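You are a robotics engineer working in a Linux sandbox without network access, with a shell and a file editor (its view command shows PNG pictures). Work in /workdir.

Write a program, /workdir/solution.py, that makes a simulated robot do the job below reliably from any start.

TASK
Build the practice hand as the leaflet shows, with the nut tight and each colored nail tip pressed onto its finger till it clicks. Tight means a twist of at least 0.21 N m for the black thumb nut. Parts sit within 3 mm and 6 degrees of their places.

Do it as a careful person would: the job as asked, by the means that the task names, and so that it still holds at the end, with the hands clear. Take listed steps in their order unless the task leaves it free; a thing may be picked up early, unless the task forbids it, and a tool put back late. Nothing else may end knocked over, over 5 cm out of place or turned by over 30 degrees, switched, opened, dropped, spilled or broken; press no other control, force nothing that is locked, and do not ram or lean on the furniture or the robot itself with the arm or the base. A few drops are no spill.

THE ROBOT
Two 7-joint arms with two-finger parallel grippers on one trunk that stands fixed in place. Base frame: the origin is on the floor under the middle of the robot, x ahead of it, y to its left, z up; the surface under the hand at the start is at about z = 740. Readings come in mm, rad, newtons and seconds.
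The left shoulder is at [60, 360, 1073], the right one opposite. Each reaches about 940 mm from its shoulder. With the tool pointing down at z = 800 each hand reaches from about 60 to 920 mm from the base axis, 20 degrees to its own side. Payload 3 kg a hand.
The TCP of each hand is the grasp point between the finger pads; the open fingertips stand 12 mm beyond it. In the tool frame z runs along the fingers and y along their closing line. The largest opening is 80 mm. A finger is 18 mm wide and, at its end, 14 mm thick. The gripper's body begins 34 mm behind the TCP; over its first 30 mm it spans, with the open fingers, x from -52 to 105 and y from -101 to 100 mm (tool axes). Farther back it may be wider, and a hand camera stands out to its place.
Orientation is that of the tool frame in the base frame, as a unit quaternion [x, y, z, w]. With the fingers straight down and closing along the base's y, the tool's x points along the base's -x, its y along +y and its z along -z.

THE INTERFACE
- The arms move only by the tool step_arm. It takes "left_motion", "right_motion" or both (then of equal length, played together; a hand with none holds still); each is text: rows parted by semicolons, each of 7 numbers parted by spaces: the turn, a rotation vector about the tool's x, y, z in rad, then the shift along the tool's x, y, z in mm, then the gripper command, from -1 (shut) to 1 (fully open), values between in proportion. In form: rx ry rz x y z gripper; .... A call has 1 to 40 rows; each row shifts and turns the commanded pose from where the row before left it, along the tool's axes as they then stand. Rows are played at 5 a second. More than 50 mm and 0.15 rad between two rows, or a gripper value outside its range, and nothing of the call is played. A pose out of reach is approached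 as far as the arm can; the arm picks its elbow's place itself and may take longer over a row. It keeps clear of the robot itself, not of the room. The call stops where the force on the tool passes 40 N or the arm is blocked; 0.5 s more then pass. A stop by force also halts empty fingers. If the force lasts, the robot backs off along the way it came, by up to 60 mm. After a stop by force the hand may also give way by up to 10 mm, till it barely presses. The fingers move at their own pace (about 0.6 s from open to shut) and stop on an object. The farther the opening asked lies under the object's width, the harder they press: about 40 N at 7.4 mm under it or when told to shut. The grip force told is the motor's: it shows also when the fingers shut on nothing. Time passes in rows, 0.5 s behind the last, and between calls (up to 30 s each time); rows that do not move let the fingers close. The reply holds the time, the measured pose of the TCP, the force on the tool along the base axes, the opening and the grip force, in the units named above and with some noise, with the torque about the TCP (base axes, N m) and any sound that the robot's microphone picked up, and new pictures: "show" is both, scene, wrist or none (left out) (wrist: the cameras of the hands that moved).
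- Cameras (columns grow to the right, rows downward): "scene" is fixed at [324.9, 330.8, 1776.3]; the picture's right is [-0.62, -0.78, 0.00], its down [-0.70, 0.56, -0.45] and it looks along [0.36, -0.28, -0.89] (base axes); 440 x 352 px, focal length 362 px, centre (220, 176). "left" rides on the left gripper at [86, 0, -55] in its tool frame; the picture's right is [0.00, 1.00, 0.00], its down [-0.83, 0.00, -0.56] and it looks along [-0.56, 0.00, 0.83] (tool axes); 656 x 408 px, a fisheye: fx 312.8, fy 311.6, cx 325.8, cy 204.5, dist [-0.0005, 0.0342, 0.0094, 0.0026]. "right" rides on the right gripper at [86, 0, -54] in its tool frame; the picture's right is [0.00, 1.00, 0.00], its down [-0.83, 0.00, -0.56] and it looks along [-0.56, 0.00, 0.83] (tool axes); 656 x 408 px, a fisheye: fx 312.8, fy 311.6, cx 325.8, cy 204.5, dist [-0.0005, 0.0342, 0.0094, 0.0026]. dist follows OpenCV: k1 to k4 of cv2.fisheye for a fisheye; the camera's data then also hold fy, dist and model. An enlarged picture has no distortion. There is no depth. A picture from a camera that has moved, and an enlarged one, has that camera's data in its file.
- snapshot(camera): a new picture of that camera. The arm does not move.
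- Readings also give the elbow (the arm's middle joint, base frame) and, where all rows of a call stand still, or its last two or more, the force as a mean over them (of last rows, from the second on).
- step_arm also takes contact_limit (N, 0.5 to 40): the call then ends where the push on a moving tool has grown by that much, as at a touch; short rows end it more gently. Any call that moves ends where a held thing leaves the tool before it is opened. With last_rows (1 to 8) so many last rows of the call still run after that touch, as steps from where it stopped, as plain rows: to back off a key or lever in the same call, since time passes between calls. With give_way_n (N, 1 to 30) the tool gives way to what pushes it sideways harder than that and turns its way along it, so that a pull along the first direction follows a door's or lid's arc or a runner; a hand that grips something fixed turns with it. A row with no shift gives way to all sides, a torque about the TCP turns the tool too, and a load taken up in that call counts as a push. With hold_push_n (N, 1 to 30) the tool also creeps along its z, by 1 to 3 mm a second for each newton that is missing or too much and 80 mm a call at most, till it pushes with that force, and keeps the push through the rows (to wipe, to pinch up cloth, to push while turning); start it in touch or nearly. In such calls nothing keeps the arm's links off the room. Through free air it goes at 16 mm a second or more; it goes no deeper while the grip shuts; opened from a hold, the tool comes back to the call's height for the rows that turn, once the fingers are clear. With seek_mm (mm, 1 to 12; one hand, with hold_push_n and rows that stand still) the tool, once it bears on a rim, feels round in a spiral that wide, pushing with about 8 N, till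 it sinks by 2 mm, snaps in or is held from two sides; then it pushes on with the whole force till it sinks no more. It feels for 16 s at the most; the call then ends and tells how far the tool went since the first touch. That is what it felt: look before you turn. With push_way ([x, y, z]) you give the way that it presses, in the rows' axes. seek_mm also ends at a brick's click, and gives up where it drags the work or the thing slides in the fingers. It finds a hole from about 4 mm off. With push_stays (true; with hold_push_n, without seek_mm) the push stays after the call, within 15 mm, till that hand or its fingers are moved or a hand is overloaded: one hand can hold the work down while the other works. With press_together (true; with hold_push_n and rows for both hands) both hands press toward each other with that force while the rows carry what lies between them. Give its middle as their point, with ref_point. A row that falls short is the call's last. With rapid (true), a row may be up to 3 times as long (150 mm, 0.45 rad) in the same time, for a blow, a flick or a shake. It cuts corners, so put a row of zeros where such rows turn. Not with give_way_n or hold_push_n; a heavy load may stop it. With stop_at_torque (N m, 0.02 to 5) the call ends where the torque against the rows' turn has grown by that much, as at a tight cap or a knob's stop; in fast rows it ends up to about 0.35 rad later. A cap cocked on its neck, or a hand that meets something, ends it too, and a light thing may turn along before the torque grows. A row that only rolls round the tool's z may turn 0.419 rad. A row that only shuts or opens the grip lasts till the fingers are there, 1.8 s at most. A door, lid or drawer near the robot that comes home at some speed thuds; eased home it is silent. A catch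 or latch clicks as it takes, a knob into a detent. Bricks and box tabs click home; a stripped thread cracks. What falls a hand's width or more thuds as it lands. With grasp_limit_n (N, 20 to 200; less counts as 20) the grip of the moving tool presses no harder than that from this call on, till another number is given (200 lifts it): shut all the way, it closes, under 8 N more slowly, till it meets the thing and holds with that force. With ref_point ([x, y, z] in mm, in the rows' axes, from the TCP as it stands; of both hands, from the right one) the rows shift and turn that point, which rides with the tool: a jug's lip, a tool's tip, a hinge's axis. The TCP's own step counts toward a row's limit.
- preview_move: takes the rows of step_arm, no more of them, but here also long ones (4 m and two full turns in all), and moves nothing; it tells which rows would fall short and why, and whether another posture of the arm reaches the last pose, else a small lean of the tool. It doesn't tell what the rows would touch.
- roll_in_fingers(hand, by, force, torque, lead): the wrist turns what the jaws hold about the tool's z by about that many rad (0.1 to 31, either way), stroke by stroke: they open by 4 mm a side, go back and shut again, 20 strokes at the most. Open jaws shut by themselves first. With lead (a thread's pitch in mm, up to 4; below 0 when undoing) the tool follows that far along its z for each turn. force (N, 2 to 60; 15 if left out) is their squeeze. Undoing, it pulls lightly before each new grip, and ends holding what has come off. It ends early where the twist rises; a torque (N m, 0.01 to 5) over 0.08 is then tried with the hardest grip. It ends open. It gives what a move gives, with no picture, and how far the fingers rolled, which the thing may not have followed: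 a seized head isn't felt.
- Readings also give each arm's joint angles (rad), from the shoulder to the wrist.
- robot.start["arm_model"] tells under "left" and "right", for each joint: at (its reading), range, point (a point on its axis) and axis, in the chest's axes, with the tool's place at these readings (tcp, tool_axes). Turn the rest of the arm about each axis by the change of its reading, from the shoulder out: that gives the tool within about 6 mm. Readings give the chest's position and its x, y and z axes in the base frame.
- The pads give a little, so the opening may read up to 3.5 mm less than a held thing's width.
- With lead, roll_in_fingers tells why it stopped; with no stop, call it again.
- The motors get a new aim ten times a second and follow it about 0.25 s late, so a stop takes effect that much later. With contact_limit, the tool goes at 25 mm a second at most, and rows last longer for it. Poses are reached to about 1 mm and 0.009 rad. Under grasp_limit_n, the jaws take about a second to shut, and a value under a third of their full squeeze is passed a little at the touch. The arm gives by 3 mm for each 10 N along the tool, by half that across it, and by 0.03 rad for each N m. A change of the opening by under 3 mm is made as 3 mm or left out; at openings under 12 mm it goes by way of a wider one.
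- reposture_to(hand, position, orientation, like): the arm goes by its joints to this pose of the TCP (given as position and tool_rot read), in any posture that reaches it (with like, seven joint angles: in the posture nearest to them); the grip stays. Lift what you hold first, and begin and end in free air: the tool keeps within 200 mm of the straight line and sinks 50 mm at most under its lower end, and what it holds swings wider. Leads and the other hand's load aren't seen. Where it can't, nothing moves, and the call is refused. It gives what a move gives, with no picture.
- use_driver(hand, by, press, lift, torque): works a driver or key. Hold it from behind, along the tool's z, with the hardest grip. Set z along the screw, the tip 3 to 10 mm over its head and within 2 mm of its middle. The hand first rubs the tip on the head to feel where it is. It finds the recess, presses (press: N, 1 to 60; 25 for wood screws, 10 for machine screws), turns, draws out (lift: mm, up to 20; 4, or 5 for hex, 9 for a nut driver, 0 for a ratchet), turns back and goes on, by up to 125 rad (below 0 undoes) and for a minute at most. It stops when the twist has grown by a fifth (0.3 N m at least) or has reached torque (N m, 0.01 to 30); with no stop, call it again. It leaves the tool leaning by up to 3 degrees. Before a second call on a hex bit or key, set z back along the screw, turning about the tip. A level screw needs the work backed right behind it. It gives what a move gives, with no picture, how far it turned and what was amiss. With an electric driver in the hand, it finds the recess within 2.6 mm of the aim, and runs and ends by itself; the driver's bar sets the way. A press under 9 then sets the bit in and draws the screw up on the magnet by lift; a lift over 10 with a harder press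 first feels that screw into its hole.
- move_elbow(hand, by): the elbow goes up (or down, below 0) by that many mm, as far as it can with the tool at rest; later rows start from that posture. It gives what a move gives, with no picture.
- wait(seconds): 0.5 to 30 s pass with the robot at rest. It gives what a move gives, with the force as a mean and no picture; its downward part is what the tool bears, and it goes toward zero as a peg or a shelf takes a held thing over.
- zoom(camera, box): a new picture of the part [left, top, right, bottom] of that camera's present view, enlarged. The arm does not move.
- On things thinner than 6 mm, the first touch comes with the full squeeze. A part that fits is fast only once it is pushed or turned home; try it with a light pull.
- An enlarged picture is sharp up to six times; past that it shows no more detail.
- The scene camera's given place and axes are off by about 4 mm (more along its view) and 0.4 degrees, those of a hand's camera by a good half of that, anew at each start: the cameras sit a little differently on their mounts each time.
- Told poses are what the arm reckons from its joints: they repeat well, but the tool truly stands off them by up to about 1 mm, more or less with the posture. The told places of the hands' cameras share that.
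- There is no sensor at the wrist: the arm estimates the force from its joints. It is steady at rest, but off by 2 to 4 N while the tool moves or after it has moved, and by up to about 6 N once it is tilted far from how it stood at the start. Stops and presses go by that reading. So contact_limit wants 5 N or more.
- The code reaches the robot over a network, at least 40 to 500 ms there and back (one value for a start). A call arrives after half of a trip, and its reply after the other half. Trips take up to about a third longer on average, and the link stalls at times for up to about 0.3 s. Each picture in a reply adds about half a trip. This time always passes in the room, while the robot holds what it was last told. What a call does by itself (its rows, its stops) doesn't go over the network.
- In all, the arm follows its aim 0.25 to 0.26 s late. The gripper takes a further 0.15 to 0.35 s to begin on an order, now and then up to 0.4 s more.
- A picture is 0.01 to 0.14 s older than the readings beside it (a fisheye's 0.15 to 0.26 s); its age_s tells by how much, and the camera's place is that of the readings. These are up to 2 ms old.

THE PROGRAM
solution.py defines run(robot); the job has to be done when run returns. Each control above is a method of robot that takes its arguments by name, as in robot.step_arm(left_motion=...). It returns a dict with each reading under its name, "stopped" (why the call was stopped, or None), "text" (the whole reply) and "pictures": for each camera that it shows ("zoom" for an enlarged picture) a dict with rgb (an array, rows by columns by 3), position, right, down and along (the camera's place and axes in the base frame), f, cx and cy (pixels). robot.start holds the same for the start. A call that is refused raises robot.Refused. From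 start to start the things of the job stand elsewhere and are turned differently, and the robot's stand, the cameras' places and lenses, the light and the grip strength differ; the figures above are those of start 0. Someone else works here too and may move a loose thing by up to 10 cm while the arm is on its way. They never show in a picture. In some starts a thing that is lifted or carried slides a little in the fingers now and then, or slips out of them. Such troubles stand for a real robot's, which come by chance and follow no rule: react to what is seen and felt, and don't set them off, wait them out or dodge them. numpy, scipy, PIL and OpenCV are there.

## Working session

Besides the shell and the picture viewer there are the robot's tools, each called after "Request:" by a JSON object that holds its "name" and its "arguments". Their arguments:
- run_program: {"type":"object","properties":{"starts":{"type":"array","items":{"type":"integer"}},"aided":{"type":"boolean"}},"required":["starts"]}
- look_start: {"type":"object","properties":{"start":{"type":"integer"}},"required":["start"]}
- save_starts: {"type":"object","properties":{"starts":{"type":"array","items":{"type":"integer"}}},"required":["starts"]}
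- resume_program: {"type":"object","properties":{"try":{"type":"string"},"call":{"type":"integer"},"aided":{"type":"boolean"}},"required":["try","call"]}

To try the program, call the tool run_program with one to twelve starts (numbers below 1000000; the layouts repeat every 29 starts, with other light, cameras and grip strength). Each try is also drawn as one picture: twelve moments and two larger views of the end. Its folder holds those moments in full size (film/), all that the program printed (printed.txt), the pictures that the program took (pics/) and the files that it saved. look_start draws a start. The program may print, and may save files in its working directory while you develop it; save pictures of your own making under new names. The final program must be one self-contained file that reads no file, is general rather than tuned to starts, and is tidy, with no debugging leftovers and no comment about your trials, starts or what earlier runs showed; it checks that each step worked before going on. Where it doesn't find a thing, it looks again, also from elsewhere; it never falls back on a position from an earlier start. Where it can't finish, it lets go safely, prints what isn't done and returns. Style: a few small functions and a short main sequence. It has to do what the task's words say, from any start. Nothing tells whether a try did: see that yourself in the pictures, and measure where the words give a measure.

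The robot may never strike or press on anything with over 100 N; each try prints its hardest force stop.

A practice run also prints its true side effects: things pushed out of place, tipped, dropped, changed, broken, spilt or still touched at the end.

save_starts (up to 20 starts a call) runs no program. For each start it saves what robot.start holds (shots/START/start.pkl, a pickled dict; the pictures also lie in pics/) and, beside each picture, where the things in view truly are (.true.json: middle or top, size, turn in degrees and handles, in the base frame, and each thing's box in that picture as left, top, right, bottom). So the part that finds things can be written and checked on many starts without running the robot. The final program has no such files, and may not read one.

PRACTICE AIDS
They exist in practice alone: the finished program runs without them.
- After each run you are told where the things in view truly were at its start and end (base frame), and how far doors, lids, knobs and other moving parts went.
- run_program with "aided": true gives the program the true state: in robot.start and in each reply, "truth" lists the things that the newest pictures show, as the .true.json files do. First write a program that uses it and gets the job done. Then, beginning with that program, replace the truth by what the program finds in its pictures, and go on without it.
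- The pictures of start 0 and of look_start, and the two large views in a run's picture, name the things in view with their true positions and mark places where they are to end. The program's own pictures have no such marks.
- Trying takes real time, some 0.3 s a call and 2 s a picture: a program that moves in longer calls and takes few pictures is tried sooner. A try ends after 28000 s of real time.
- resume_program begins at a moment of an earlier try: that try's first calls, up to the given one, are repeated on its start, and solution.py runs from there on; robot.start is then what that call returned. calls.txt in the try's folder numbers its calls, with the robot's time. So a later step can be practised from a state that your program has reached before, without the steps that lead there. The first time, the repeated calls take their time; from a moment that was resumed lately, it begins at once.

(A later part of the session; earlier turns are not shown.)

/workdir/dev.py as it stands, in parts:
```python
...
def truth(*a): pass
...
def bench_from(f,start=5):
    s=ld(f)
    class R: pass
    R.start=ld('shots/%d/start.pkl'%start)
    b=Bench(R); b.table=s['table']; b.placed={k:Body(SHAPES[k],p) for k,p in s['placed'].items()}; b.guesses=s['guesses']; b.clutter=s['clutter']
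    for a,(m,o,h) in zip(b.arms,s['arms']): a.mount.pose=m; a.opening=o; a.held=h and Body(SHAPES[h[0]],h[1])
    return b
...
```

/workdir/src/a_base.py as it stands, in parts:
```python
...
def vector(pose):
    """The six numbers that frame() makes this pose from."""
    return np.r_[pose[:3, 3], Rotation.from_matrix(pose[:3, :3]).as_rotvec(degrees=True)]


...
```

```bash
cd /workdir; cat src/g_*.py src/h_*.py
```

```text
# ---------------------------------------------------------------- picking parts up

@dataclass
class Handling:
    places: tuple   # where along it the jaws can take it; the first is the one to build it in
    height: float   # of these places
    yaws: tuple     # of the gripper as it builds the part in, the better one first
    rims: tuple     # how high over its seat it meets the edges of its pins or its slot
    hover: tuple    # from how far ahead of its seat and how high over it the camera sees both


HANDLING = {
    'palm': Handling((33, 44), 10, (180,), (STUD_TOP, COVER_TOP), (50, STUD_TOP + 10)),
    'cover': Handling((33, 44), 6, (180,), (STUD_TOP - PALM_TOP, COVER_TOP - PALM_TOP), (50, STUD_TOP - PALM_TOP + 10)),
    'nut': Handling((0,), 8, tuple(range(0, 360, 20)), (STUD_TOP - COVER_TOP,), (0, 40)),
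    **{name: Handling((-at, -15, -30, 8 - FINGERS[name].length), 7, (180, 0) if name == 'thumb' else (180,), (6,), (0, 16))
       for name, at in (('index', 28), ('thumb', 30), ('little', 24), ('ring', 64), ('middle', 70))},
    **{colour: Handling((-3,), 4.5, (0, 180), (4,), (0, 26)) for colour in NAILS},
}
BITE = frame(z=-7)   # the place between the pads that does the holding


@dataclass
class Way:
    """How an arm takes hold of a part."""
    arm: Arm
    grip: np.ndarray   # the gripper's pose in the part's frame once the jaws are shut
    pose: np.ndarray   # where the open gripper goes
    opening: float


def seat(bench, name):
    """Where the part is to end."""
    if name in NAILS:
        finger = NAILS[name]
        return bench.placed[finger].pose @ frame(FINGERS[finger].peg, 0, NAIL_BED)
    if name in FINGERS:
        return bench.placed['palm'].pose @ slot_pose(name) @ frame(z=PAD_TOP, rz=FINGERS[name].splay)
    return bench.placed['stand'].pose @ frame(z={'palm': 0, 'cover': PALM_TOP, 'nut': COVER_TOP}[name])


def seated_gripper(bench, arm, name, held):
    """Where the gripper has to be for a part that it holds like this to sit in its seat."""
    pose = seat(bench, name) @ inv(held)
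    if name == 'nut':
        pose = frame(*seat(bench, name)[:3, 3], rz=arm.wrist_zero(pose) + 45 * arm.outward + heading(held)) @ inv(held)
    return pose


def roll_of(name, pose):
    """The nearest of the rolls in which the part can lie."""
    return max(RESTS.get(name, [0]), key=lambda roll: (pose @ frame(rx=-roll))[2, 2])


def grip_on(name, yaw, pitch=0, place=None, roll=0):
    """The gripper's pose in the frame of a part that it holds from above while that lies in this roll."""
    how = HANDLING[name]
    spot = frame(how.places[0] if place is None else place, 0, how.height, rz=yaw)
    return SHAPES[name].rolled(-roll) @ spot @ frame(ry=pitch) @ inv(BITE)


def span(shape, grip):
    """How far apart the jaws of a gripper with this pose in the part's frame have to be."""
    x, y, _ = apply(inv(grip), shape.cloud).T
    return 2 * abs(y[abs(x) < 10]).max()


def stance(bench, arm, part, grip, points, skew=np.eye(4)):
    """The way to this grip, with the jaws raised till they are free; None if it is blocked or out of reach."""
    open_grip = grip @ BITE @ skew @ inv(BITE)
    pose = part.pose @ open_grip
    if arm.spare_reach(pose) < 0 or span(part.shape, open_grip) > 72:
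        return None
    for play in (14, 7):
        opening, way = min(80, span(part.shape, open_grip) + play), None
        for lift in (5, 4, 3, 2, 1, 0):
            there = raised(pose, lift)
            if min(lowest(there, jaw_boxes(opening)) - .5, lowest(there, GRIPPER_BODY) - 6) < bench.table \
                    or collides(there, opening, points, 5):
                break
            way = Way(arm, grip, there, opening)
        if way:
            return way
    return None


def direct_grips(bench, name):
    """(cost, arm, grip) for each way of holding the part in which it can be built in."""
    how, things = HANDLING[name], np.vstack([bench.assembly(), outline(bench.placed['leaflet'])])
    for arm, yaw, pitch in product(bench.arms, how.yaws, (0,) if name == 'nut' else range(-15, 16, 3)):
        grip = grip_on(name, yaw, pitch)
        end = seated_gripper(bench, arm, name, inv(grip))
        if arm.spare_reach(end) >= 0 and not collides(end, span(SHAPES[name], grip), things[things[:, 2] > end[2, 3] + 12], 5):
            yield abs(pitch) + 8 * how.yaws.index(yaw) * (name != 'nut') + max(0, 5 - arm.spare_reach(end) / 6), arm, grip


def best_way(bench, part, grips, points):
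    """The best way that there is to one of these (cost, arm, grip), or None."""
    def cost(choice):
        pose = part.pose @ choice[2]
        return choice[0] + max(0, 5 - choice[1].spare_reach(pose) / 6) + abs(heading(pose)) / 90
    return next(filter(None, (stance(bench, arm, part, grip, points) for _, arm, grip in sorted(grips, key=cost))), None)


def awkward_ways(bench, name, part, points):
    """Each way to lift the part at all, the mildest first."""
    how, roll = HANDLING[name], roll_of(name, part.pose)
    yaws = (0, 180, 90, -90) if name in NAILS else how.yaws if name == 'nut' and not roll else (0, 180)
    swivels = range(-60, 61, 15) if name in FINGERS else (0,) if name in NAILS else (0, -12, 12)
    turns = product(range(-36, 37, 6), (0, -8, 8, -16, 16), swivels, yaws, how.places, bench.arms)
    for pitch, lean, swivel, yaw, place, arm in sorted(turns, key=lambda t: abs(t[0]) + 2.5 * abs(t[1]) + .6 * abs(t[2])):
        skew = frame(ry=-pitch) @ frame(rz=swivel) @ frame(rx=lean) @ frame(ry=pitch)
        way = stance(bench, arm, part, grip_on(name, yaw, pitch, place, roll), points, skew)
        if way:
            yield way


def bare_places(bench, name, near, roll, points):
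    """The part as it would lie in each place with room round it for the jaws, the nearest first."""
    shape = SHAPES[name]
    places = grid((440, 700), (-420, 420), bench.table, 30)
    places = places[KDTree(points[:, :2]).query(places[:, :2])[0] > norm(np.ptp(shape.cloud[:, :2], axis=0)) / 2 + 30]
    lying = frame(*-shape.middle[:2], -apply(shape.rolled(roll), shape.cloud)[:, 2].min()) @ shape.rolled(roll)
    level = near @ shape.rolled(-roll)
    poses = [frame(*place, rz=yaw) for place in places for yaw in range(0, 360, 30)]
    poses.sort(key=lambda pose: norm((pose - level)[:2, 3]) + abs(wrap(heading(pose) - heading(level))) / 2)
    return [Body(shape, pose @ lying) for pose in poses]


def obstacles(bench, part):
    """Points on all that the gripper must not touch when it takes this part; its shadow does not count."""
    loose = bench.clutter[KDTree(outline(part)[:, :2]).query(bench.clutter[:, :2])[0] > 14]
    return np.vstack([loose + (0, 0, 8), loose - (0, 0, 4), *map(outline, bench.placed.values())])


def grasp(bench, name, part, way):
    """Takes the part after a look from above and another from between the jaws, and lifts it a little."""
    arm, before, offset = way.arm, centre(part), inv(part.pose) @ way.pose
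    arm.opening, part.doubt = way.opening, (1.5, 1.5, .8, .01, .01, 2)
    bench.travel(arm, raised(way.pose, 80))
    scenes = [(arm.zoom(outline(part)), [part, arm.jaws(), *bench.known()])]
    locate(*scenes[0])
    if part.support < .5 or norm(centre(part) - before) > 6:
        raise Lost('it has been moved')
    there = part.pose @ offset
    arm.move(there @ frame(z=24), step=15)
    arm.move(there, step=5, contact_limit=9)
    if arm.pose[2, 3] > there[2, 3] + 2.5:
        raise Lost('something is in the way of the jaws')
    scenes.append((arm.zoom(outline(part)), [part, arm.jaws(), *bench.known()]))
    _b=part.pose; fit(scenes, {part: part.pose}); log('  joint',vector(inv(_b)@part.pose),'sup %.2f'%part.support); note(*scenes[1]); truth(name,part.pose)
    x, _, z = apply(inv(arm.pose @ BITE) @ part.pose @ way.grip, BITE[:3, 3])
    arm.set_jaws(0)
    if not .6 < arm.read('width') / span(part.shape, way.grip) < 1.2:
        arm.let_go(way.opening)
        raise Lost('the jaws did not get it')
    arm.held = Body(part.shape, frame(x, 0, z) @ inv(way.grip))
    bench.clutter = bench.clutter[KDTree(outline(part)[:, :2]).query(bench.clutter[:, :2])[0] > 14 * (name not in NAILS)]
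    arm.move(raised(arm.pose, 8), step=3)


def hold_in_view(bench, arm, name, view):
    """Finds how the part lies in the jaws, where it may have slid."""
    doubt = (1.5, .4, .3 if name in NAILS else 1, .5, 1.5, .6)
    for slides, sags in (((0,), (0, -4, 4)), ((0, -5, 5, -10, 10), (0, -6, 6, -12, 12))):
        starts = [view.gripper @ frame(x) @ BITE @ frame(ry=sag) @ inv(BITE) @ arm.held.pose for x in slides for sag in sags]
        part = best_fit(view, SHAPES[name], starts, doubt, [arm.jaws(), *bench.known()])
        if part.support > .8:
            break
    log('measure',name,'slid',vector(inv(BITE)@inv(view.gripper)@part.pose@inv(arm.held.pose)@BITE),'sup %.2f'%part.support); truth(name,part.pose)
    if part.support > .5:
        arm.held.pose = inv(view.gripper) @ part.pose
    return part


def put_down(bench, arm, name, pose):
    goal = pose @ inv(arm.held.pose)
    goal = raised(goal, max(0, bench.table + 1 - lowest(goal, jaw_boxes(arm.read('width')))))
    bench.travel(arm, raised(goal, 18))
    arm.move(goal, step=3, contact_limit=7)
    arm.let_go()
    bench.guesses[name].insert(0, pose)


def good_place(bench, name, arm, grip, places, points):
    """The first of these places where the arm can lay the part down and where it can be taken up rightly, or None."""
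    grips = sorted(direct_grips(bench, name), key=lambda choice: choice[0])
    grips = [choice for choice in grips if choice[0] < grips[0][0] + 4]
    for place in places:
        upright = Body(place.shape, place.pose @ place.shape.rolled(-roll_of(name, place.pose)))
        if arm.spare_reach(place.pose @ grip) > 20 and stance(bench, arm, place, grip, points) \
                and best_way(bench, upright, grips, points):
            return place.pose
    return None


def set_aside(bench, arm, name):
    """Lays the part in the jaws on the table."""
    part = Body(arm.held.shape, arm.pose @ arm.held.pose)
    roll, points = roll_of(name, arm.held.pose), obstacles(bench, part)
    place = good_place(bench, name, arm, inv(arm.held.pose), bare_places(bench, name, part.pose, roll, points), points)
    if place is None:
        raise Failed('there is no room to lay it down')
    put_down(bench, arm, name, place)


def transfer(bench, name, part, points):
    """Takes the part in any way there is and lays it down where it is easy to get at."""
    places = bare_places(bench, name, part.pose, roll_of(name, part.pose), points)
    for way in islice(awkward_ways(bench, name, part, points), 12):
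        place = good_place(bench, name, way.arm, way.grip, places, points)
        if place is not None:
            log('TRANSFER',name,way.arm.side,'grip',vector(way.grip),'there',vector(inv(part.pose@way.grip)@way.pose),'open %.0f'%way.opening,'to',vector(place))
            grasp(bench, name, part, way)
            return put_down(bench, way.arm, name, place)
    raise Failed('there is no way to take it')


def tip_over(bench, name, part, points):
    """Rolls a part a quarter turn toward upright under the shut jaws; tells whether there was room for that."""
    roll = roll_of(name, part.pose)
    level = part.pose @ part.shape.rolled(-roll)
    local = apply(inv(frame(*level[:3, 3], rz=heading(level))), outline(part))
    top = local[abs(local[:, 0] - part.shape.middle[0]) < 10, 2].max()
    for side, yaw, arm in product((1, -1) if roll == 180 else (np.sign(roll),), (0, 180), bench.arms):
        start, end = (frame(*level[:3, 3], rz=heading(level)) @ frame(part.shape.middle[0], side * y, top + TIP, rz=yaw) for y in (-7, 23))
        landing = outline(part) + (end - start)[:3, 3] * .6
        if min(arm.spare_reach(start), arm.spare_reach(end)) > 20 and outline(part)[:, 2].min() < bench.table + 4 \
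                and KDTree(points[:, :2]).query(landing[:, :2])[0].min() > 8 and not collides(end, 0, points, 10):
            log('TIP',name,roll,side,arm.side,vector(start))
            arm.opening = 0
            bench.travel(arm, raised(start, 12))
            arm.move(raised(start, -4), step=2, contact_limit=6)
            log('  touched',arm.pose[2,3]-start[2,3])
            arm.move(frame(*(end - start)[:3, 3]) @ arm.pose, step=2, hold_push_n=6)
            log('  rolled',vector(inv(end)@arm.pose))
            arm.move(raised(arm.pose, 30), step=10)
            return True
    return False


def hand_over(bench, name, part, points):
    """Turns a nail tip over by passing it to the other hand; tells whether there was room to take it."""
    middle = part.shape.middle[0]
    way = best_way(bench, part, [(0, arm, grip_on(name, yaw, 0, middle, 180)) for arm in bench.arms for yaw in (0, 180)], points)
    if way is None:
        return False
    giver, taker = way.arm, next(arm for arm in bench.arms if arm is not way.arm)
    log('HAND',name,giver.side)
    grasp(bench, name, part, way)
    meeting = frame(480, 0, bench.table + 135)
    bench.travel(giver, meeting @ frame(rx=-90 * giver.outward) @ inv(BITE))
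    hold_in_view(bench, giver, name, giver.zoom(apply(giver.pose @ giver.held.pose, part.shape.cloud)))
    if abs(centre(giver.held)[0]) > 2.5:
        raise Lost('it has slid in the jaws')
    there = giver.pose @ frame(*centre(giver.held), rx=180) @ frame(rz=90 * giver.outward) @ inv(BITE)
    taker.opening = 45
    log('  meet',vector(giver.pose),vector(there),giver.read('joint angles'))
    taker.move(raised(there @ frame(z=60), 60), there @ frame(z=60), there @ frame(z=20))
    log('  near',vector(inv(there)@taker.pose),taker.read('joint angles'),taker.reply['text'][-200:])
    taker.move(there, step=4, contact_limit=7)
    log('  there',vector(inv(there)@taker.pose)); save(taker.zoom(),name)
    taker.set_jaws(0)
    log('  shut',taker.read('width'),taker.read('force'),giver.read('force'))
    if abs(taker.read('width') - np.ptp(part.shape.cloud[:, 0]) + 1) > 3:
        taker.let_go(45)
        raise Lost('the other hand did not get it')
    taker.held = Body(part.shape, inv(taker.pose) @ giver.pose @ giver.held.pose)
    giver.let_go(30)
    save(taker.zoom(),name)
    set_aside(bench, taker, name)
    return True


def pick(bench, name):
    """Gets the part into the jaws of an arm that can build it in."""
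    for _ in range(6):
        part = bench.find(name)
        points = obstacles(bench, part)
        if roll_of(name, part.pose) == 0:
            way = best_way(bench, part, direct_grips(bench, name), points)
            if way:
                grasp(bench, name, part, way)
                return way.arm
        elif (hand_over if name in NAILS else tip_over)(bench, name, part, points):
            continue
        transfer(bench, name, part, points)
    raise Failed('it cannot be laid down in a better way')


# ---------------------------------------------------------------- building parts in

def measure(bench, arm, name):
    """Finds the part in the jaws and its seat in one picture, so that the arm's own errors cancel."""
    view, jaws = arm.zoom(), arm.jaws()
    part = Body(SHAPES[name], view.gripper @ arm.held.pose)
    bench.anchor(view, [jaws, part])
    base = NAILS.get(name) or ('palm' if name in FINGERS else None)
    if base:
        bench.placed[base].doubt = (1, 1, .2, .05, .05, 1)
        locate(view, [bench.placed[base], part, jaws, *bench.known(base)])
    if name in NAILS:
        view = arm.zoom(np.vstack([outline(part), apply(seat(bench, name), part.shape.cloud)]))
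        bench.placed[base].doubt = (.5, .5, .1, .05, .05, .2)
        locate(view, [bench.placed[base], part, jaws, *bench.known(base)])
    return hold_in_view(bench, arm, name, view)


def line_up(bench, arm, name):
    """Brings the part near its seat and tells where the gripper has to go from there."""
    ahead, height = HANDLING[name].hover
    hover = raised(seated_gripper(bench, arm, name, arm.held.pose), height) @ frame(ahead)
    if norm(arm.pose[:2, 3] - hover[:2, 3]) > 10:
        bench.travel(arm, hover)
    else:
        arm.move(hover, step=10)
    measure(bench, arm, name)
    return seated_gripper(bench, arm, name, arm.held.pose)


def circle_in(arm, rim, radius):
    """Sinks past a rim in small circles, which make up for the arm's scatter."""
    turns = np.linspace(0, 1, 33)
    arm.move(raised(rim, 3), step=5, contact_limit=9)
    if arm.pose[2, 3] < rim[2, 3] + 5:
        arm.move(*(frame(radius * np.cos(8 * np.pi * t), radius * np.sin(8 * np.pi * t), 1 - 3 * t) @ rim for t in turns),
                 raised(rim, -2))


def click_on(arm):
    """Presses the nail tip in the jaws down, and tells whether it has clicked."""
    for force in (13, 18, 22):
        if not arm.heard:
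            arm.play([[0] * 6] * 10, hold_push_n=force)
    return bool(arm.heard)


def lower(bench, arm, name):
    """Lowers the part in the jaws onto its pins or into its slot."""
    how = HANDLING[name]
    for radius in (.7, 1.1, 1.6):
        goal = line_up(bench, arm, name)
        arm.move(raised(goal, how.hover[1]), step=10)
        arm.heard = ''
        for rim in how.rims:
            circle_in(arm, raised(goal, rim), radius)
            log('circled',vector(inv(goal)@arm.pose),arm.read('force'))
        arm.move(raised(goal, -1), step=2, contact_limit=7)
        log('lower',name,radius,'left',vector(inv(goal)@arm.pose),'held',vector(arm.held.pose))
        if name in NAILS:
            if click_on(arm):
                return
        else:
            part = measure(bench, arm, name)
            off = vector(inv(seat(bench, name)) @ part.pose); log('off',off)
            if off[2] < (9 if name == 'nut' else 2):
                return
        arm.move(raised(arm.pose, how.hover[1] - (arm.pose[2, 3] - goal[2, 3])), step=4)
    raise Lost('it does not go in')


def tighten(arm):
    """Spins the nut down until the twist is well over what the task asks."""
    arm.held = None
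    for _ in range(5):
        arm.reply = arm.robot.roll_in_fingers(hand=arm.side, by=25, force=15, torque=.3, lead=1.25)
        log('rolled',arm.reply.get('fingers rolled'),arm.reply['stopped'],arm.read('moment'))
        if 'torque asked' in (arm.reply['stopped'] or ''):
            return
    raise Failed('it does not get tight')


def check(bench, arm, name):
    """Makes sure that the part has stayed in its seat."""
    arm.opening = 60
    arm.move(raised(arm.pose, 10))
    view, jaws = arm.zoom(), arm.jaws()
    bench.anchor(view, [jaws, Body(SHAPES[name], seat(bench, name))])
    part = Body(SHAPES[name], seat(bench, name), (1, 1, 1, 1, 1, 2))
    locate(view, [part, jaws, *bench.known()])
    off = vector(inv(seat(bench, name)) @ part.pose)
    log(name,'OFF',off,'sup %.2f'%part.support); truth(name,part.pose)
    if part.support < .5 or norm(off[:3]) > 3:
        raise Lost('it has not stayed in its seat', part.pose)
    bench.placed[name] = part


def empty_jaws(bench, name):
    for arm in bench.arms:
        if arm.held:
            set_aside(bench, arm, name)


def build_in(bench, name):
    """Takes one part to its seat, and starts over whenever it gets lost on the way."""
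    for _ in range(8):
        try:
            empty_jaws(bench, name)
            arm = pick(bench, name)
            lower(bench, arm, name)
            if name == 'nut':
                tighten(arm)
            arm.let_go()
            return check(bench, arm, name)
        except Lost as trouble:
            reason, *whereabouts = trouble.args
            print(f'{name}: {reason}'); log('LOST',name,reason)
            bench.guesses[name][:0] = whereabouts
            bench.upset.add(name)
    raise Failed('it got lost again and again')
```

```bash
cd /workdir; cat src/x_hooks.py src/y_full.py src/y_exp.py; cat dev.py t10.py vv.py lg.sh; ls runs | tail -30
```

```text
# ======== dev hooks
import pickle, time, traceback
np.set_printoptions(precision=2,suppress=True,linewidth=220)
_LOG=open('log.txt','a'); _N=[0,0]; _TAG=['']
def log(*a): print('[%d]'%_N[1],*a,file=_LOG,flush=True)
def _name(b): return next((k for k,s in SHAPES.items() if s is b.shape),'jaws' if b.shape.lines else 'mount')
_locate=locate
def note(view,bodies,before=None):
    if not hasattr(view,'n'):
        _N[0]+=1; view.n=_N[0]; view.fits=[]; p=view.picture
        cv2.imwrite('v%03d.png'%view.n,np.asarray(p['rgb'])[:,:,::-1])
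    view.fits.append([(_name(b),p0,b.pose,b.doubt,b.support,abs(b.shape.lines[0][0,1])*2-19.2 if _name(b)=='jaws' else 0) for b,p0 in zip(bodies,before or [b.pose for b in bodies])])
    pickle.dump(dict(pic={k:v for k,v in view.picture.items() if k!='rgb'},gripper=view.gripper,mount=view.mount.pose,fits=view.fits,tag=_TAG[0]),open('v%03d.pkl'%view.n,'wb'))
_Q=[0]
def locate(view,bodies):
    before=[b.pose for b in bodies]; _locate(view,bodies); note(view,bodies,before)
    if not _Q[0]:
      for b,p0 in zip(bodies,before):
        if any(b.doubt): log('  fit v%d'%view.n,_name(b),'moved',vector(inv(p0)@b.pose),'at',vector(b.pose),'sup %.2f'%b.support)
_best_fit=best_fit
def best_fit(view,shape,poses,doubt,others):
    _Q[0]=1; b=_best_fit(view,shape,poses,doubt,others); _Q[0]=0
    if b: note(view,[b,*others]); log('  best v%d'%view.n,_name(b),'of',len(poses),'at',vector(b.pose),'sup %.2f'%b.support)
    return b
_TR={}
_TN={'palm':'practice hand palm','cover':'practice hand cover','nut':'black thumb nut','thumb':'practice thumb',**{k:'practice %s finger'%k for k in('index','middle','ring','little')},**{c:c+' nail tip' for c in NAILS}}
def truth(name,pose):
    t=_TR.get(_TN[name])
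    if t:
        s=SHAPES[name]; V=np.vstack(s.solids+s.blocks); c=apply(pose,(V.min(0)+V.max(0))/2)
        log('   TRUTH',name,'mine-true',c-t['centre'],'yaw %.1f'%wrap(heading(pose)-t['yaw']-90),'tilt',t['tilt'],'true',t['centre'],t['yaw'],t['foot_top_z'])
class Spy:
    def __init__(s,r): s.r=r; s.start=r.start; s.Refused=r.Refused
    def __getattr__(s,k):
        def f(**kw):
            out=getattr(s.r,k)(**kw); _N[1]+=1
            for t in out.get('truth') or []: _TR[t['name']]=t
            h='left' if 'left_motion' in kw or kw.get('hand')=='left' else 'right'
            if k in('step_arm','roll_in_fingers'):
                extra={a:b for a,b in out.items() if not a.startswith(('left','right','chest','pictures','text','time_s','stopped','stops so','truth'))}
                opt={a:b for a,b in kw.items() if 'motion' not in a}
                if out['stopped'] or opt or extra or 'sound' in out['text'] or 'heard' in out['text']: log('   ',k,h,opt,'t',out['time_s'],out[h+'_position'],'F',out[h+'_force'],'w',out[h+'_width'],'STOP',out['stopped'],extra)
                s.last=out
            with open('texts.txt','a') as t: print('[%d]'%_N[1],k,{a:str(b)[:60] for a,b in kw.items()},'\n',out.get('text','') if k!='zoom' else '',file=t)
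            return out
        return f
def dump(bench,tag):
    pickle.dump(dict(table=bench.table,placed={k:b.pose for k,b in bench.placed.items()},guesses=bench.guesses,clutter=bench.clutter,arms=[(a.mount.pose,a.opening,a.held and (_name(a.held),a.held.pose)) for a in bench.arms]),open('state_%s.pkl'%tag,'wb')); log('STATE',tag)
def restore(bench,f):
    s=pickle.load(open(f,'rb')); bench.table=s['table']; bench.placed={k:Body(SHAPES[k],p) for k,p in s['placed'].items()}; bench.guesses=s['guesses']; bench.clutter=s['clutter']
    for a,(m,o,h) in zip(bench.arms,s['arms']): a.mount.pose=m; a.opening=o; a.held=h and Body(SHAPES[h[0]],h[1])
def resumed(robot,state,start):
    spy=Spy(robot); s0=pickle.load(open('/workdir/shots/%d/start.pkl'%start,'rb')); spy.start={**s0,**{k:v for k,v in robot.start.items() if k not in('pictures','arm_model')}}
    bench=Bench(spy); restore(bench,'/workdir/runs/'+state); return spy,bench
def save(view,tag):
    _TAG[0]=tag; view.n=_N[0]=_N[0]+1; p=view.picture
    cv2.imwrite('v%03d.png'%view.n,np.asarray(p['rgb'])[:,:,::-1])
    pickle.dump(dict(pic={k:v for k,v in p.items() if k!='rgb'},gripper=view.gripper,mount=view.mount.pose,fits=[[]],tag=tag),open('v%03d.pkl'%view.n,'wb')); view.fits=[]
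def run(robot):
    robot=Spy(robot); bench=Bench(robot)
    try:
        log('survey',bench.survey())
        for arm in bench.arms[::-1]: log('cal',bench.calibrate(arm),vector(inv(CAMERA)@arm.mount.pose),vector(bench.placed['stand'].pose),bench.placed['stand'].support)
        dump(bench,'cal')
        for name in PARTS:
            _TAG[0]=name; log('=====',name)
            build_in(bench,name); dump(bench,name)
        for arm in bench.arms: bench.park(arm)
        print('DONE'); log('DONE')
    except Exception as e:
        log('EXC',traceback.format_exc()); print('EXC',name,repr(e))
def run(robot):
    robot=Spy(robot); bench=Bench(robot); L,R=bench.arms
    bench.survey()
    for arm in bench.arms[::-1]: bench.calibrate(arm)
    dump(bench,'cal')
    for name,arm,yaws in (('teal',L,(0,50,85,-50,-100,-140,-180)),('middle',R,(0,-60,60,120,180))):
        part=bench.find(name); _TAG[0]=name
        c=centre(part) if name=='teal' else apply(part.pose,(FINGERS[name].peg,0,12))
        for yaw in yaws:
            for dx,dz,ry in ((0,28,0),(60,35,0),(-25,28,-15)):
                arm.opening=80
                bench.travel(arm,frame(*c,rz=yaw)@frame(dx,0,dz,ry=ry))
                v=arm.zoom(c+box((-14,14),(-14,14),(-5,5))); note(v,[Body(part.shape,part.pose)])
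    bench.park(R); bench.park(L)
    for k,pose in enumerate((frame(620,-60,1000,ry=-80),frame(620,-60,1000,ry=-80)@frame(rz=90),frame(620,-60,1000,ry=-80)@frame(rz=-90))):
        R.move(frame(560,-200,1000),pose) if k==0 else R.play([[0,0,np.radians(-90 if k==1 else 180)/24,0,0,0]]*24+[[0]*6])
        p=robot.start['pictures']['scene']; A=np.column_stack([p[a] for a in('right','down','along')]); u=project(p,((apply(R.pose,(0,0,90))-p['position'])@A)[None])[0]
        z=robot.zoom(camera='scene',box=[u[0]-75,u[1]-75,u[0]+75,u[1]+75])['pictures']['zoom']
        pickle.dump(dict(z,grip=R.pose),open('grip%d.pkl'%k,'wb'))
import glob,pickle,json,time,sys,os
for f in sorted(glob.glob('/workdir/src/[a-w]_*.py')): exec(compile(open(f).read(),f,'exec'))
np.set_printoptions(precision=2,suppress=True,linewidth=200)
def log(*a): pass
def truth(*a): pass
def ld(f): return pickle.load(open(f,'rb'))
def mk(f,mount=None):
    p=ld(f); v=View(p,p['pose'][:3,3] if 'pose' in p else p['tcp'],mount or Body(None,CAMERA.copy())); v.name=f; return v
def draw(v,bodies,marks=False):
    im=np.ascontiguousarray(np.asarray(v.picture['rgb'])[:,:,::-1]).copy()
    for b in bodies:
        if not (b.shape.lines or b.shape.solids): continue
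        for u in v.pixels(apply(b.pose,edges(v,b,bodies)[0])): cv2.circle(im,(int(u[0]*16),int(u[1]*16)),14,(0,255,0) if any(b.doubt) else (255,255,0),-1,cv2.LINE_AA,4)
    im=im[::-1,::-1].copy(); cv2.putText(im,getattr(v,'name','')[-30:]+' '+' '.join('%.2f'%b.support for b in bodies if any(b.doubt)),(3,14),0,.55,(0,255,255),1); return im
def show(ims,cols=3,f='v/m.png',s=1):
    H=max(i.shape[0] for i in ims);W=max(i.shape[1] for i in ims)
    M=np.zeros((H*((len(ims)+cols-1)//cols),W*cols,3),np.uint8)
    for k,i in enumerate(ims): M[k//cols*H:k//cols*H+i.shape[0],k%cols*W:k%cols*W+i.shape[1]]=i
    cv2.imwrite(f,cv2.resize(M,None,fx=s,fy=s,interpolation=cv2.INTER_AREA))
TN={'palm':'practice hand palm','cover':'practice hand cover','nut':'black thumb nut','thumb':'practice thumb',**{k:'practice %s finger'%k for k in('index','middle','ring','little')},**{c:c+' nail tip' for c in NAILS}}
def true_pose(T,n):
    t=T[TN[n]]; c=t['centre']; yaw=t['yaw']+90; s=SHAPES[n]; V=np.vstack(s.solids+s.blocks); m=(V.min(0)+V.max(0))/2
    return frame(c[0],c[1],758 if n in NAILS else 740,rz=yaw)@frame(-m[0],-m[1])
def jawmount(d,s):
    v=mk(d+'/jawz_%s.pkl'%s); b=Body(jaws_shape(v.picture['width']),v.gripper.copy(),(3,3,3,.01,.01,.01)); locate(v,[b]); return Body(None,inv(b.pose)@v.gripper@CAMERA)
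def pic(f,mount=None):
    """View from a run's pics/NNN_x.png"""
    p=json.load(open(f[:-4]+'.json')); p['rgb']=cv2.imread(f)[:,:,::-1]
    cam=np.eye(4); cam[:3,:3]=Rotation.from_matrix(np.column_stack([p[a] for a in('right','down','along')])).as_matrix(); cam[:3,3]=p['position']
    v=View(p,(cam@inv(CAMERA))[:3,3],Body(None,CAMERA.copy() if mount is None else mount)); v.name=f; return v
def bench_from(f,start=5):
    s=ld(f)
    class R: pass
    R.start=ld('shots/%d/start.pkl'%start)
    b=Bench(R); b.table=s['table']; b.placed={k:Body(SHAPES[k],p) for k,p in s['placed'].items()}; b.guesses=s['guesses']; b.clutter=s['clutter']
    for a,(m,o,h) in zip(b.arms,s['arms']): a.mount.pose=m; a.opening=o; a.held=h and Body(SHAPES[h[0]],h[1])
    return b
def vload(d,n,k=-1,before=False):
    s=ld('%s/v%03d.pkl'%(d,n)); p=dict(s['pic']); p['rgb']=cv2.imread('%s/v%03d.png'%(d,n))[:,:,::-1]
    v=View(p,s['gripper'][:3,3],Body(Shape(),s['mount'])); v.name='%s v%d %s'%(d[-12:],n,s['tag'])
    bs=[]
    for nm,p0,p1,db,sup,op in s['fits'][k]:
        b=Body(jaws_shape(op) if nm=='jaws' else SHAPES[nm],p0 if before else p1,db,sup); b.name=nm; bs.append(b)
    return v,bs
from dev import *
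import lay
b=bench_from('runs/020_start1/state_index.pkl',1); T=lay.truth(1)
part=Body(SHAPES['thumb'],true_pose(T,'thumb')); pts=obstacles(b,part)
print(vector(part.pose),vector(b.placed['leaflet'].pose))
t=time.time()
for w in islice(awkward_ways(b,'thumb',part,pts),8): print(w.arm.side,vector(w.grip),vector(inv(part.pose@w.grip)@w.pose),w.opening,time.time()-t)
print(time.time()-t)
for nm,d,n in (('ring','runs/020_start4',42),('purple','runs/020_start9',103),('orange','runs/020_start9',94)):
    v,bs=vload(d,n); p=bs[0].pose; sh=SHAPES[nm]
    for r in RESTS[nm]:
        t=time.time(); f=best_fit(v,sh,[q@sh.rolled(r) for q in turned(nm,p@frame(1,1,-3))],(2.5,2.5,2.5,8,6,8 if nm in NAILS else 4),bs[1:]); print(nm,r,'%.2f'%f.support,centre(f),f.pose[2,:3],'%.1fs'%(time.time()-t))
from dev import *
d='runs/'+sys.argv[1]; ns=[int(a) for a in sys.argv[2:] if a.isdigit()]
ims=[]
for n in ns:
    v,bs=vload(d,n); ims.append(draw(v,[] if 'raw' in sys.argv else bs))
show(ims,min(3,len(ns)) if len(ns)!=4 else 2,s=1 if len(ns)<3 or len(ns)==4 else .75)
#!/bin/bash
# lg.sh run [from]: compact log
sed -e 's/stopped in row \([0-9]*\) ([a-z]* hand): /r\1 /' -e 's/; the commanded pose.*//' -e 's/the force on the tool changed by as much as was asked/contact/' -e 's/(the readings are from after the stop)//' -e 's/  */ /g' -e "s/{'contact_limit': \([0-9]*\)}/cl\1/" -e 's/step_arm //' runs/$1/log.txt | tail -n +${2:-1} | cut -c1-220
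008_start10
008_start13
008_start15
008_start18
008_start3
008_start5
008_start6
008_start7
008_start9
009_start5
010_start5
011_start5
012_start5
013_start5
014_start5
015_start5
016_start5
017_start3
017_start5
018_start3
019_start3
019_start5
020_start0
020_start1
020_start10
020_start2
020_start4
020_start6
020_start7
020_start9
```

```bash
cd /workdir; cat lay.py; ls shots | tr '\n' ' '; ls shots/1 shots/1/pics; python3 - <<'E'
from dev import *
import lay
b=bench_from('runs/020_start1/state_index.pkl',1); T=lay.truth(1)
for k,t in T.items(): print(k,t['centre'],t['yaw'],t.get('size'))
print(vector(b.placed['leaflet'].pose),vector(b.placed['stand'].pose),[a.shoulder for a in b.arms])
E
```

```text
import json,pickle,numpy as np,glob
def truth(n):
    T={}
    for f in glob.glob(f'shots/{n}/pics/*.true.json'):
        for t in json.load(open(f))['things']: T[t['name']]=t
    return T
SH=dict(L=np.array([60,360.]),R=np.array([60,-360.]))
if __name__=='__main__':
  for n in range(20):
    T=truth(n); s=pickle.load(open(f'shots/{n}/start.pkl','rb'))
    lf=T.get('leaflet'); out=[]
    print(n,'L',np.round(s['left_position']),s['left_tool_rot'],'R',np.round(s['right_position']),s['right_tool_rot'],'chest',s['chest position'],'leaf',lf and (lf['centre'][:2],lf['yaw'],lf['size']), 'n',len(T))
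    for k,t in T.items():
        if not any(w in k for w in('practice','nail','nut')): continue
        c=np.array(t['centre'][:2]); d={h:np.linalg.norm(c-SH[h]) for h in SH}
        lf=lf or dict(yaw=-90,centre=np.array([2000,0]))
        a=np.radians(lf['yaw']+90); r=c-lf['centre'][:2]; u=r@[np.cos(a),np.sin(a)]+96; v=r@[-np.sin(a),np.cos(a)]
        gap=np.hypot(min(u,0),max(abs(v)-210,0))
        if min(d.values())>770 or gap<110: out.append('%s L%.0f R%.0f gap%.0f(u%.0f v%.0f)'%(k.replace('practice ','').replace(' finger','').replace(' tip',''),d['L'],d['R'],gap,u,v))
    print('    ',' | '.join(out))
0 1 10 11 12 13 14 15 16 17 18 19 2 3 4 5 6 7 8 9 shots/1:
pics
start.pkl

shots/1/pics:
000_left.json
000_left.png
000_left.true.json
000_right.json
000_right.png
000_right.true.json
000_scene.json
000_scene.png
000_scene.true.json
practice hand palm [551.0, 94.0, 749.0] 6.0 [86.0, 100.0, 18.0]
practice hand cover [666.0, 377.0, 746.0] -15.0 [86.0, 100.0, 13.0]
practice thumb [856.0, -60.0, 749.0] -10.0 [25.0, 75.0, 18.0]
practice index finger [593.0, -258.0, 749.0] -13.0 [22.0, 89.0, 18.0]
practice middle finger [860.0, -430.0, 749.0] 63.0 [18.0, 97.0, 18.0]
practice ring finger [847.0, -167.0, 749.0] 172.0 [19.0, 91.0, 18.0]
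practice little finger [467.0, -301.0, 749.0] 138.0 [22.0, 77.0, 18.0]
black thumb nut [644.0, 122.0, 748.0] -122.0 [32.0, 32.0, 16.0]
teal nail tip [823.0, 156.0, 762.0] -101.0 [16.0, 27.0, 7.0]
red nail tip [849.0, 289.0, 762.0] -101.0 [16.0, 27.0, 7.0]
pink nail tip [832.0, 200.0, 762.0] -101.0 [16.0, 27.0, 7.0]
purple nail tip [815.0, 112.0, 762.0] -101.0 [16.0, 27.0, 7.0]
orange nail tip [840.0, 245.0, 762.0] -101.0 [16.0, 27.0, 7.0]
nail tip holder [833.0, 200.0, 751.0] -101.0 [224.0, 48.0, 22.0]
[904.   -63.04 739.75  -0.69   0.54  -0.61] [741.23 -90.57 761.9    0.04  -0.06  -0.27] [array([  60. ,  360.1, 1072.9]), array([  60. , -359.9, 1072.9])]
```

Request:
{"name": "look_start", "arguments": {"start": 1}}

```text
time_s: 0.0
left_position: [653.4, 238.9, 1102.9]
left_tool_rot: [0.0, 1.0, 0.0, 0.0]
left_force: [0.0, 0.0, 0.0]
left_moment: [0.0, 0.0, 0.0]
left_width: 80.0
left_finger_force: 0.0
left_joint angles: [0.12, 0.154, 0.086, 1.789, -0.014, 1.199, 0.209]
left_elbow: [187.9, 337.1, 1373.0]
right_position: [527.8, -262.9, 1098.5]
right_tool_rot: [0.0, 1.0, 0.0, 0.0]
right_force: [0.0, 0.0, 0.0]
right_moment: [0.0, 0.0, 0.0]
right_width: 80.0
right_finger_force: 0.1
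right_joint angles: [0.106, -0.23, 0.093, 2.253, 0.024, 1.117, 0.187]
right_elbow: [66.9, -352.0, 1399.0]
chest position: [-0.0, 0.1, 1072.9]
chest axes: [[1.0, -0.0002, 0.0], [0.0002, 1.0, 0.0], [0.0, 0.0, 1.0]]
pictures: runs/021_start1/pics/000_scene.png, runs/021_start1/pics/000_right.png, runs/021_start1/pics/000_left.png
```

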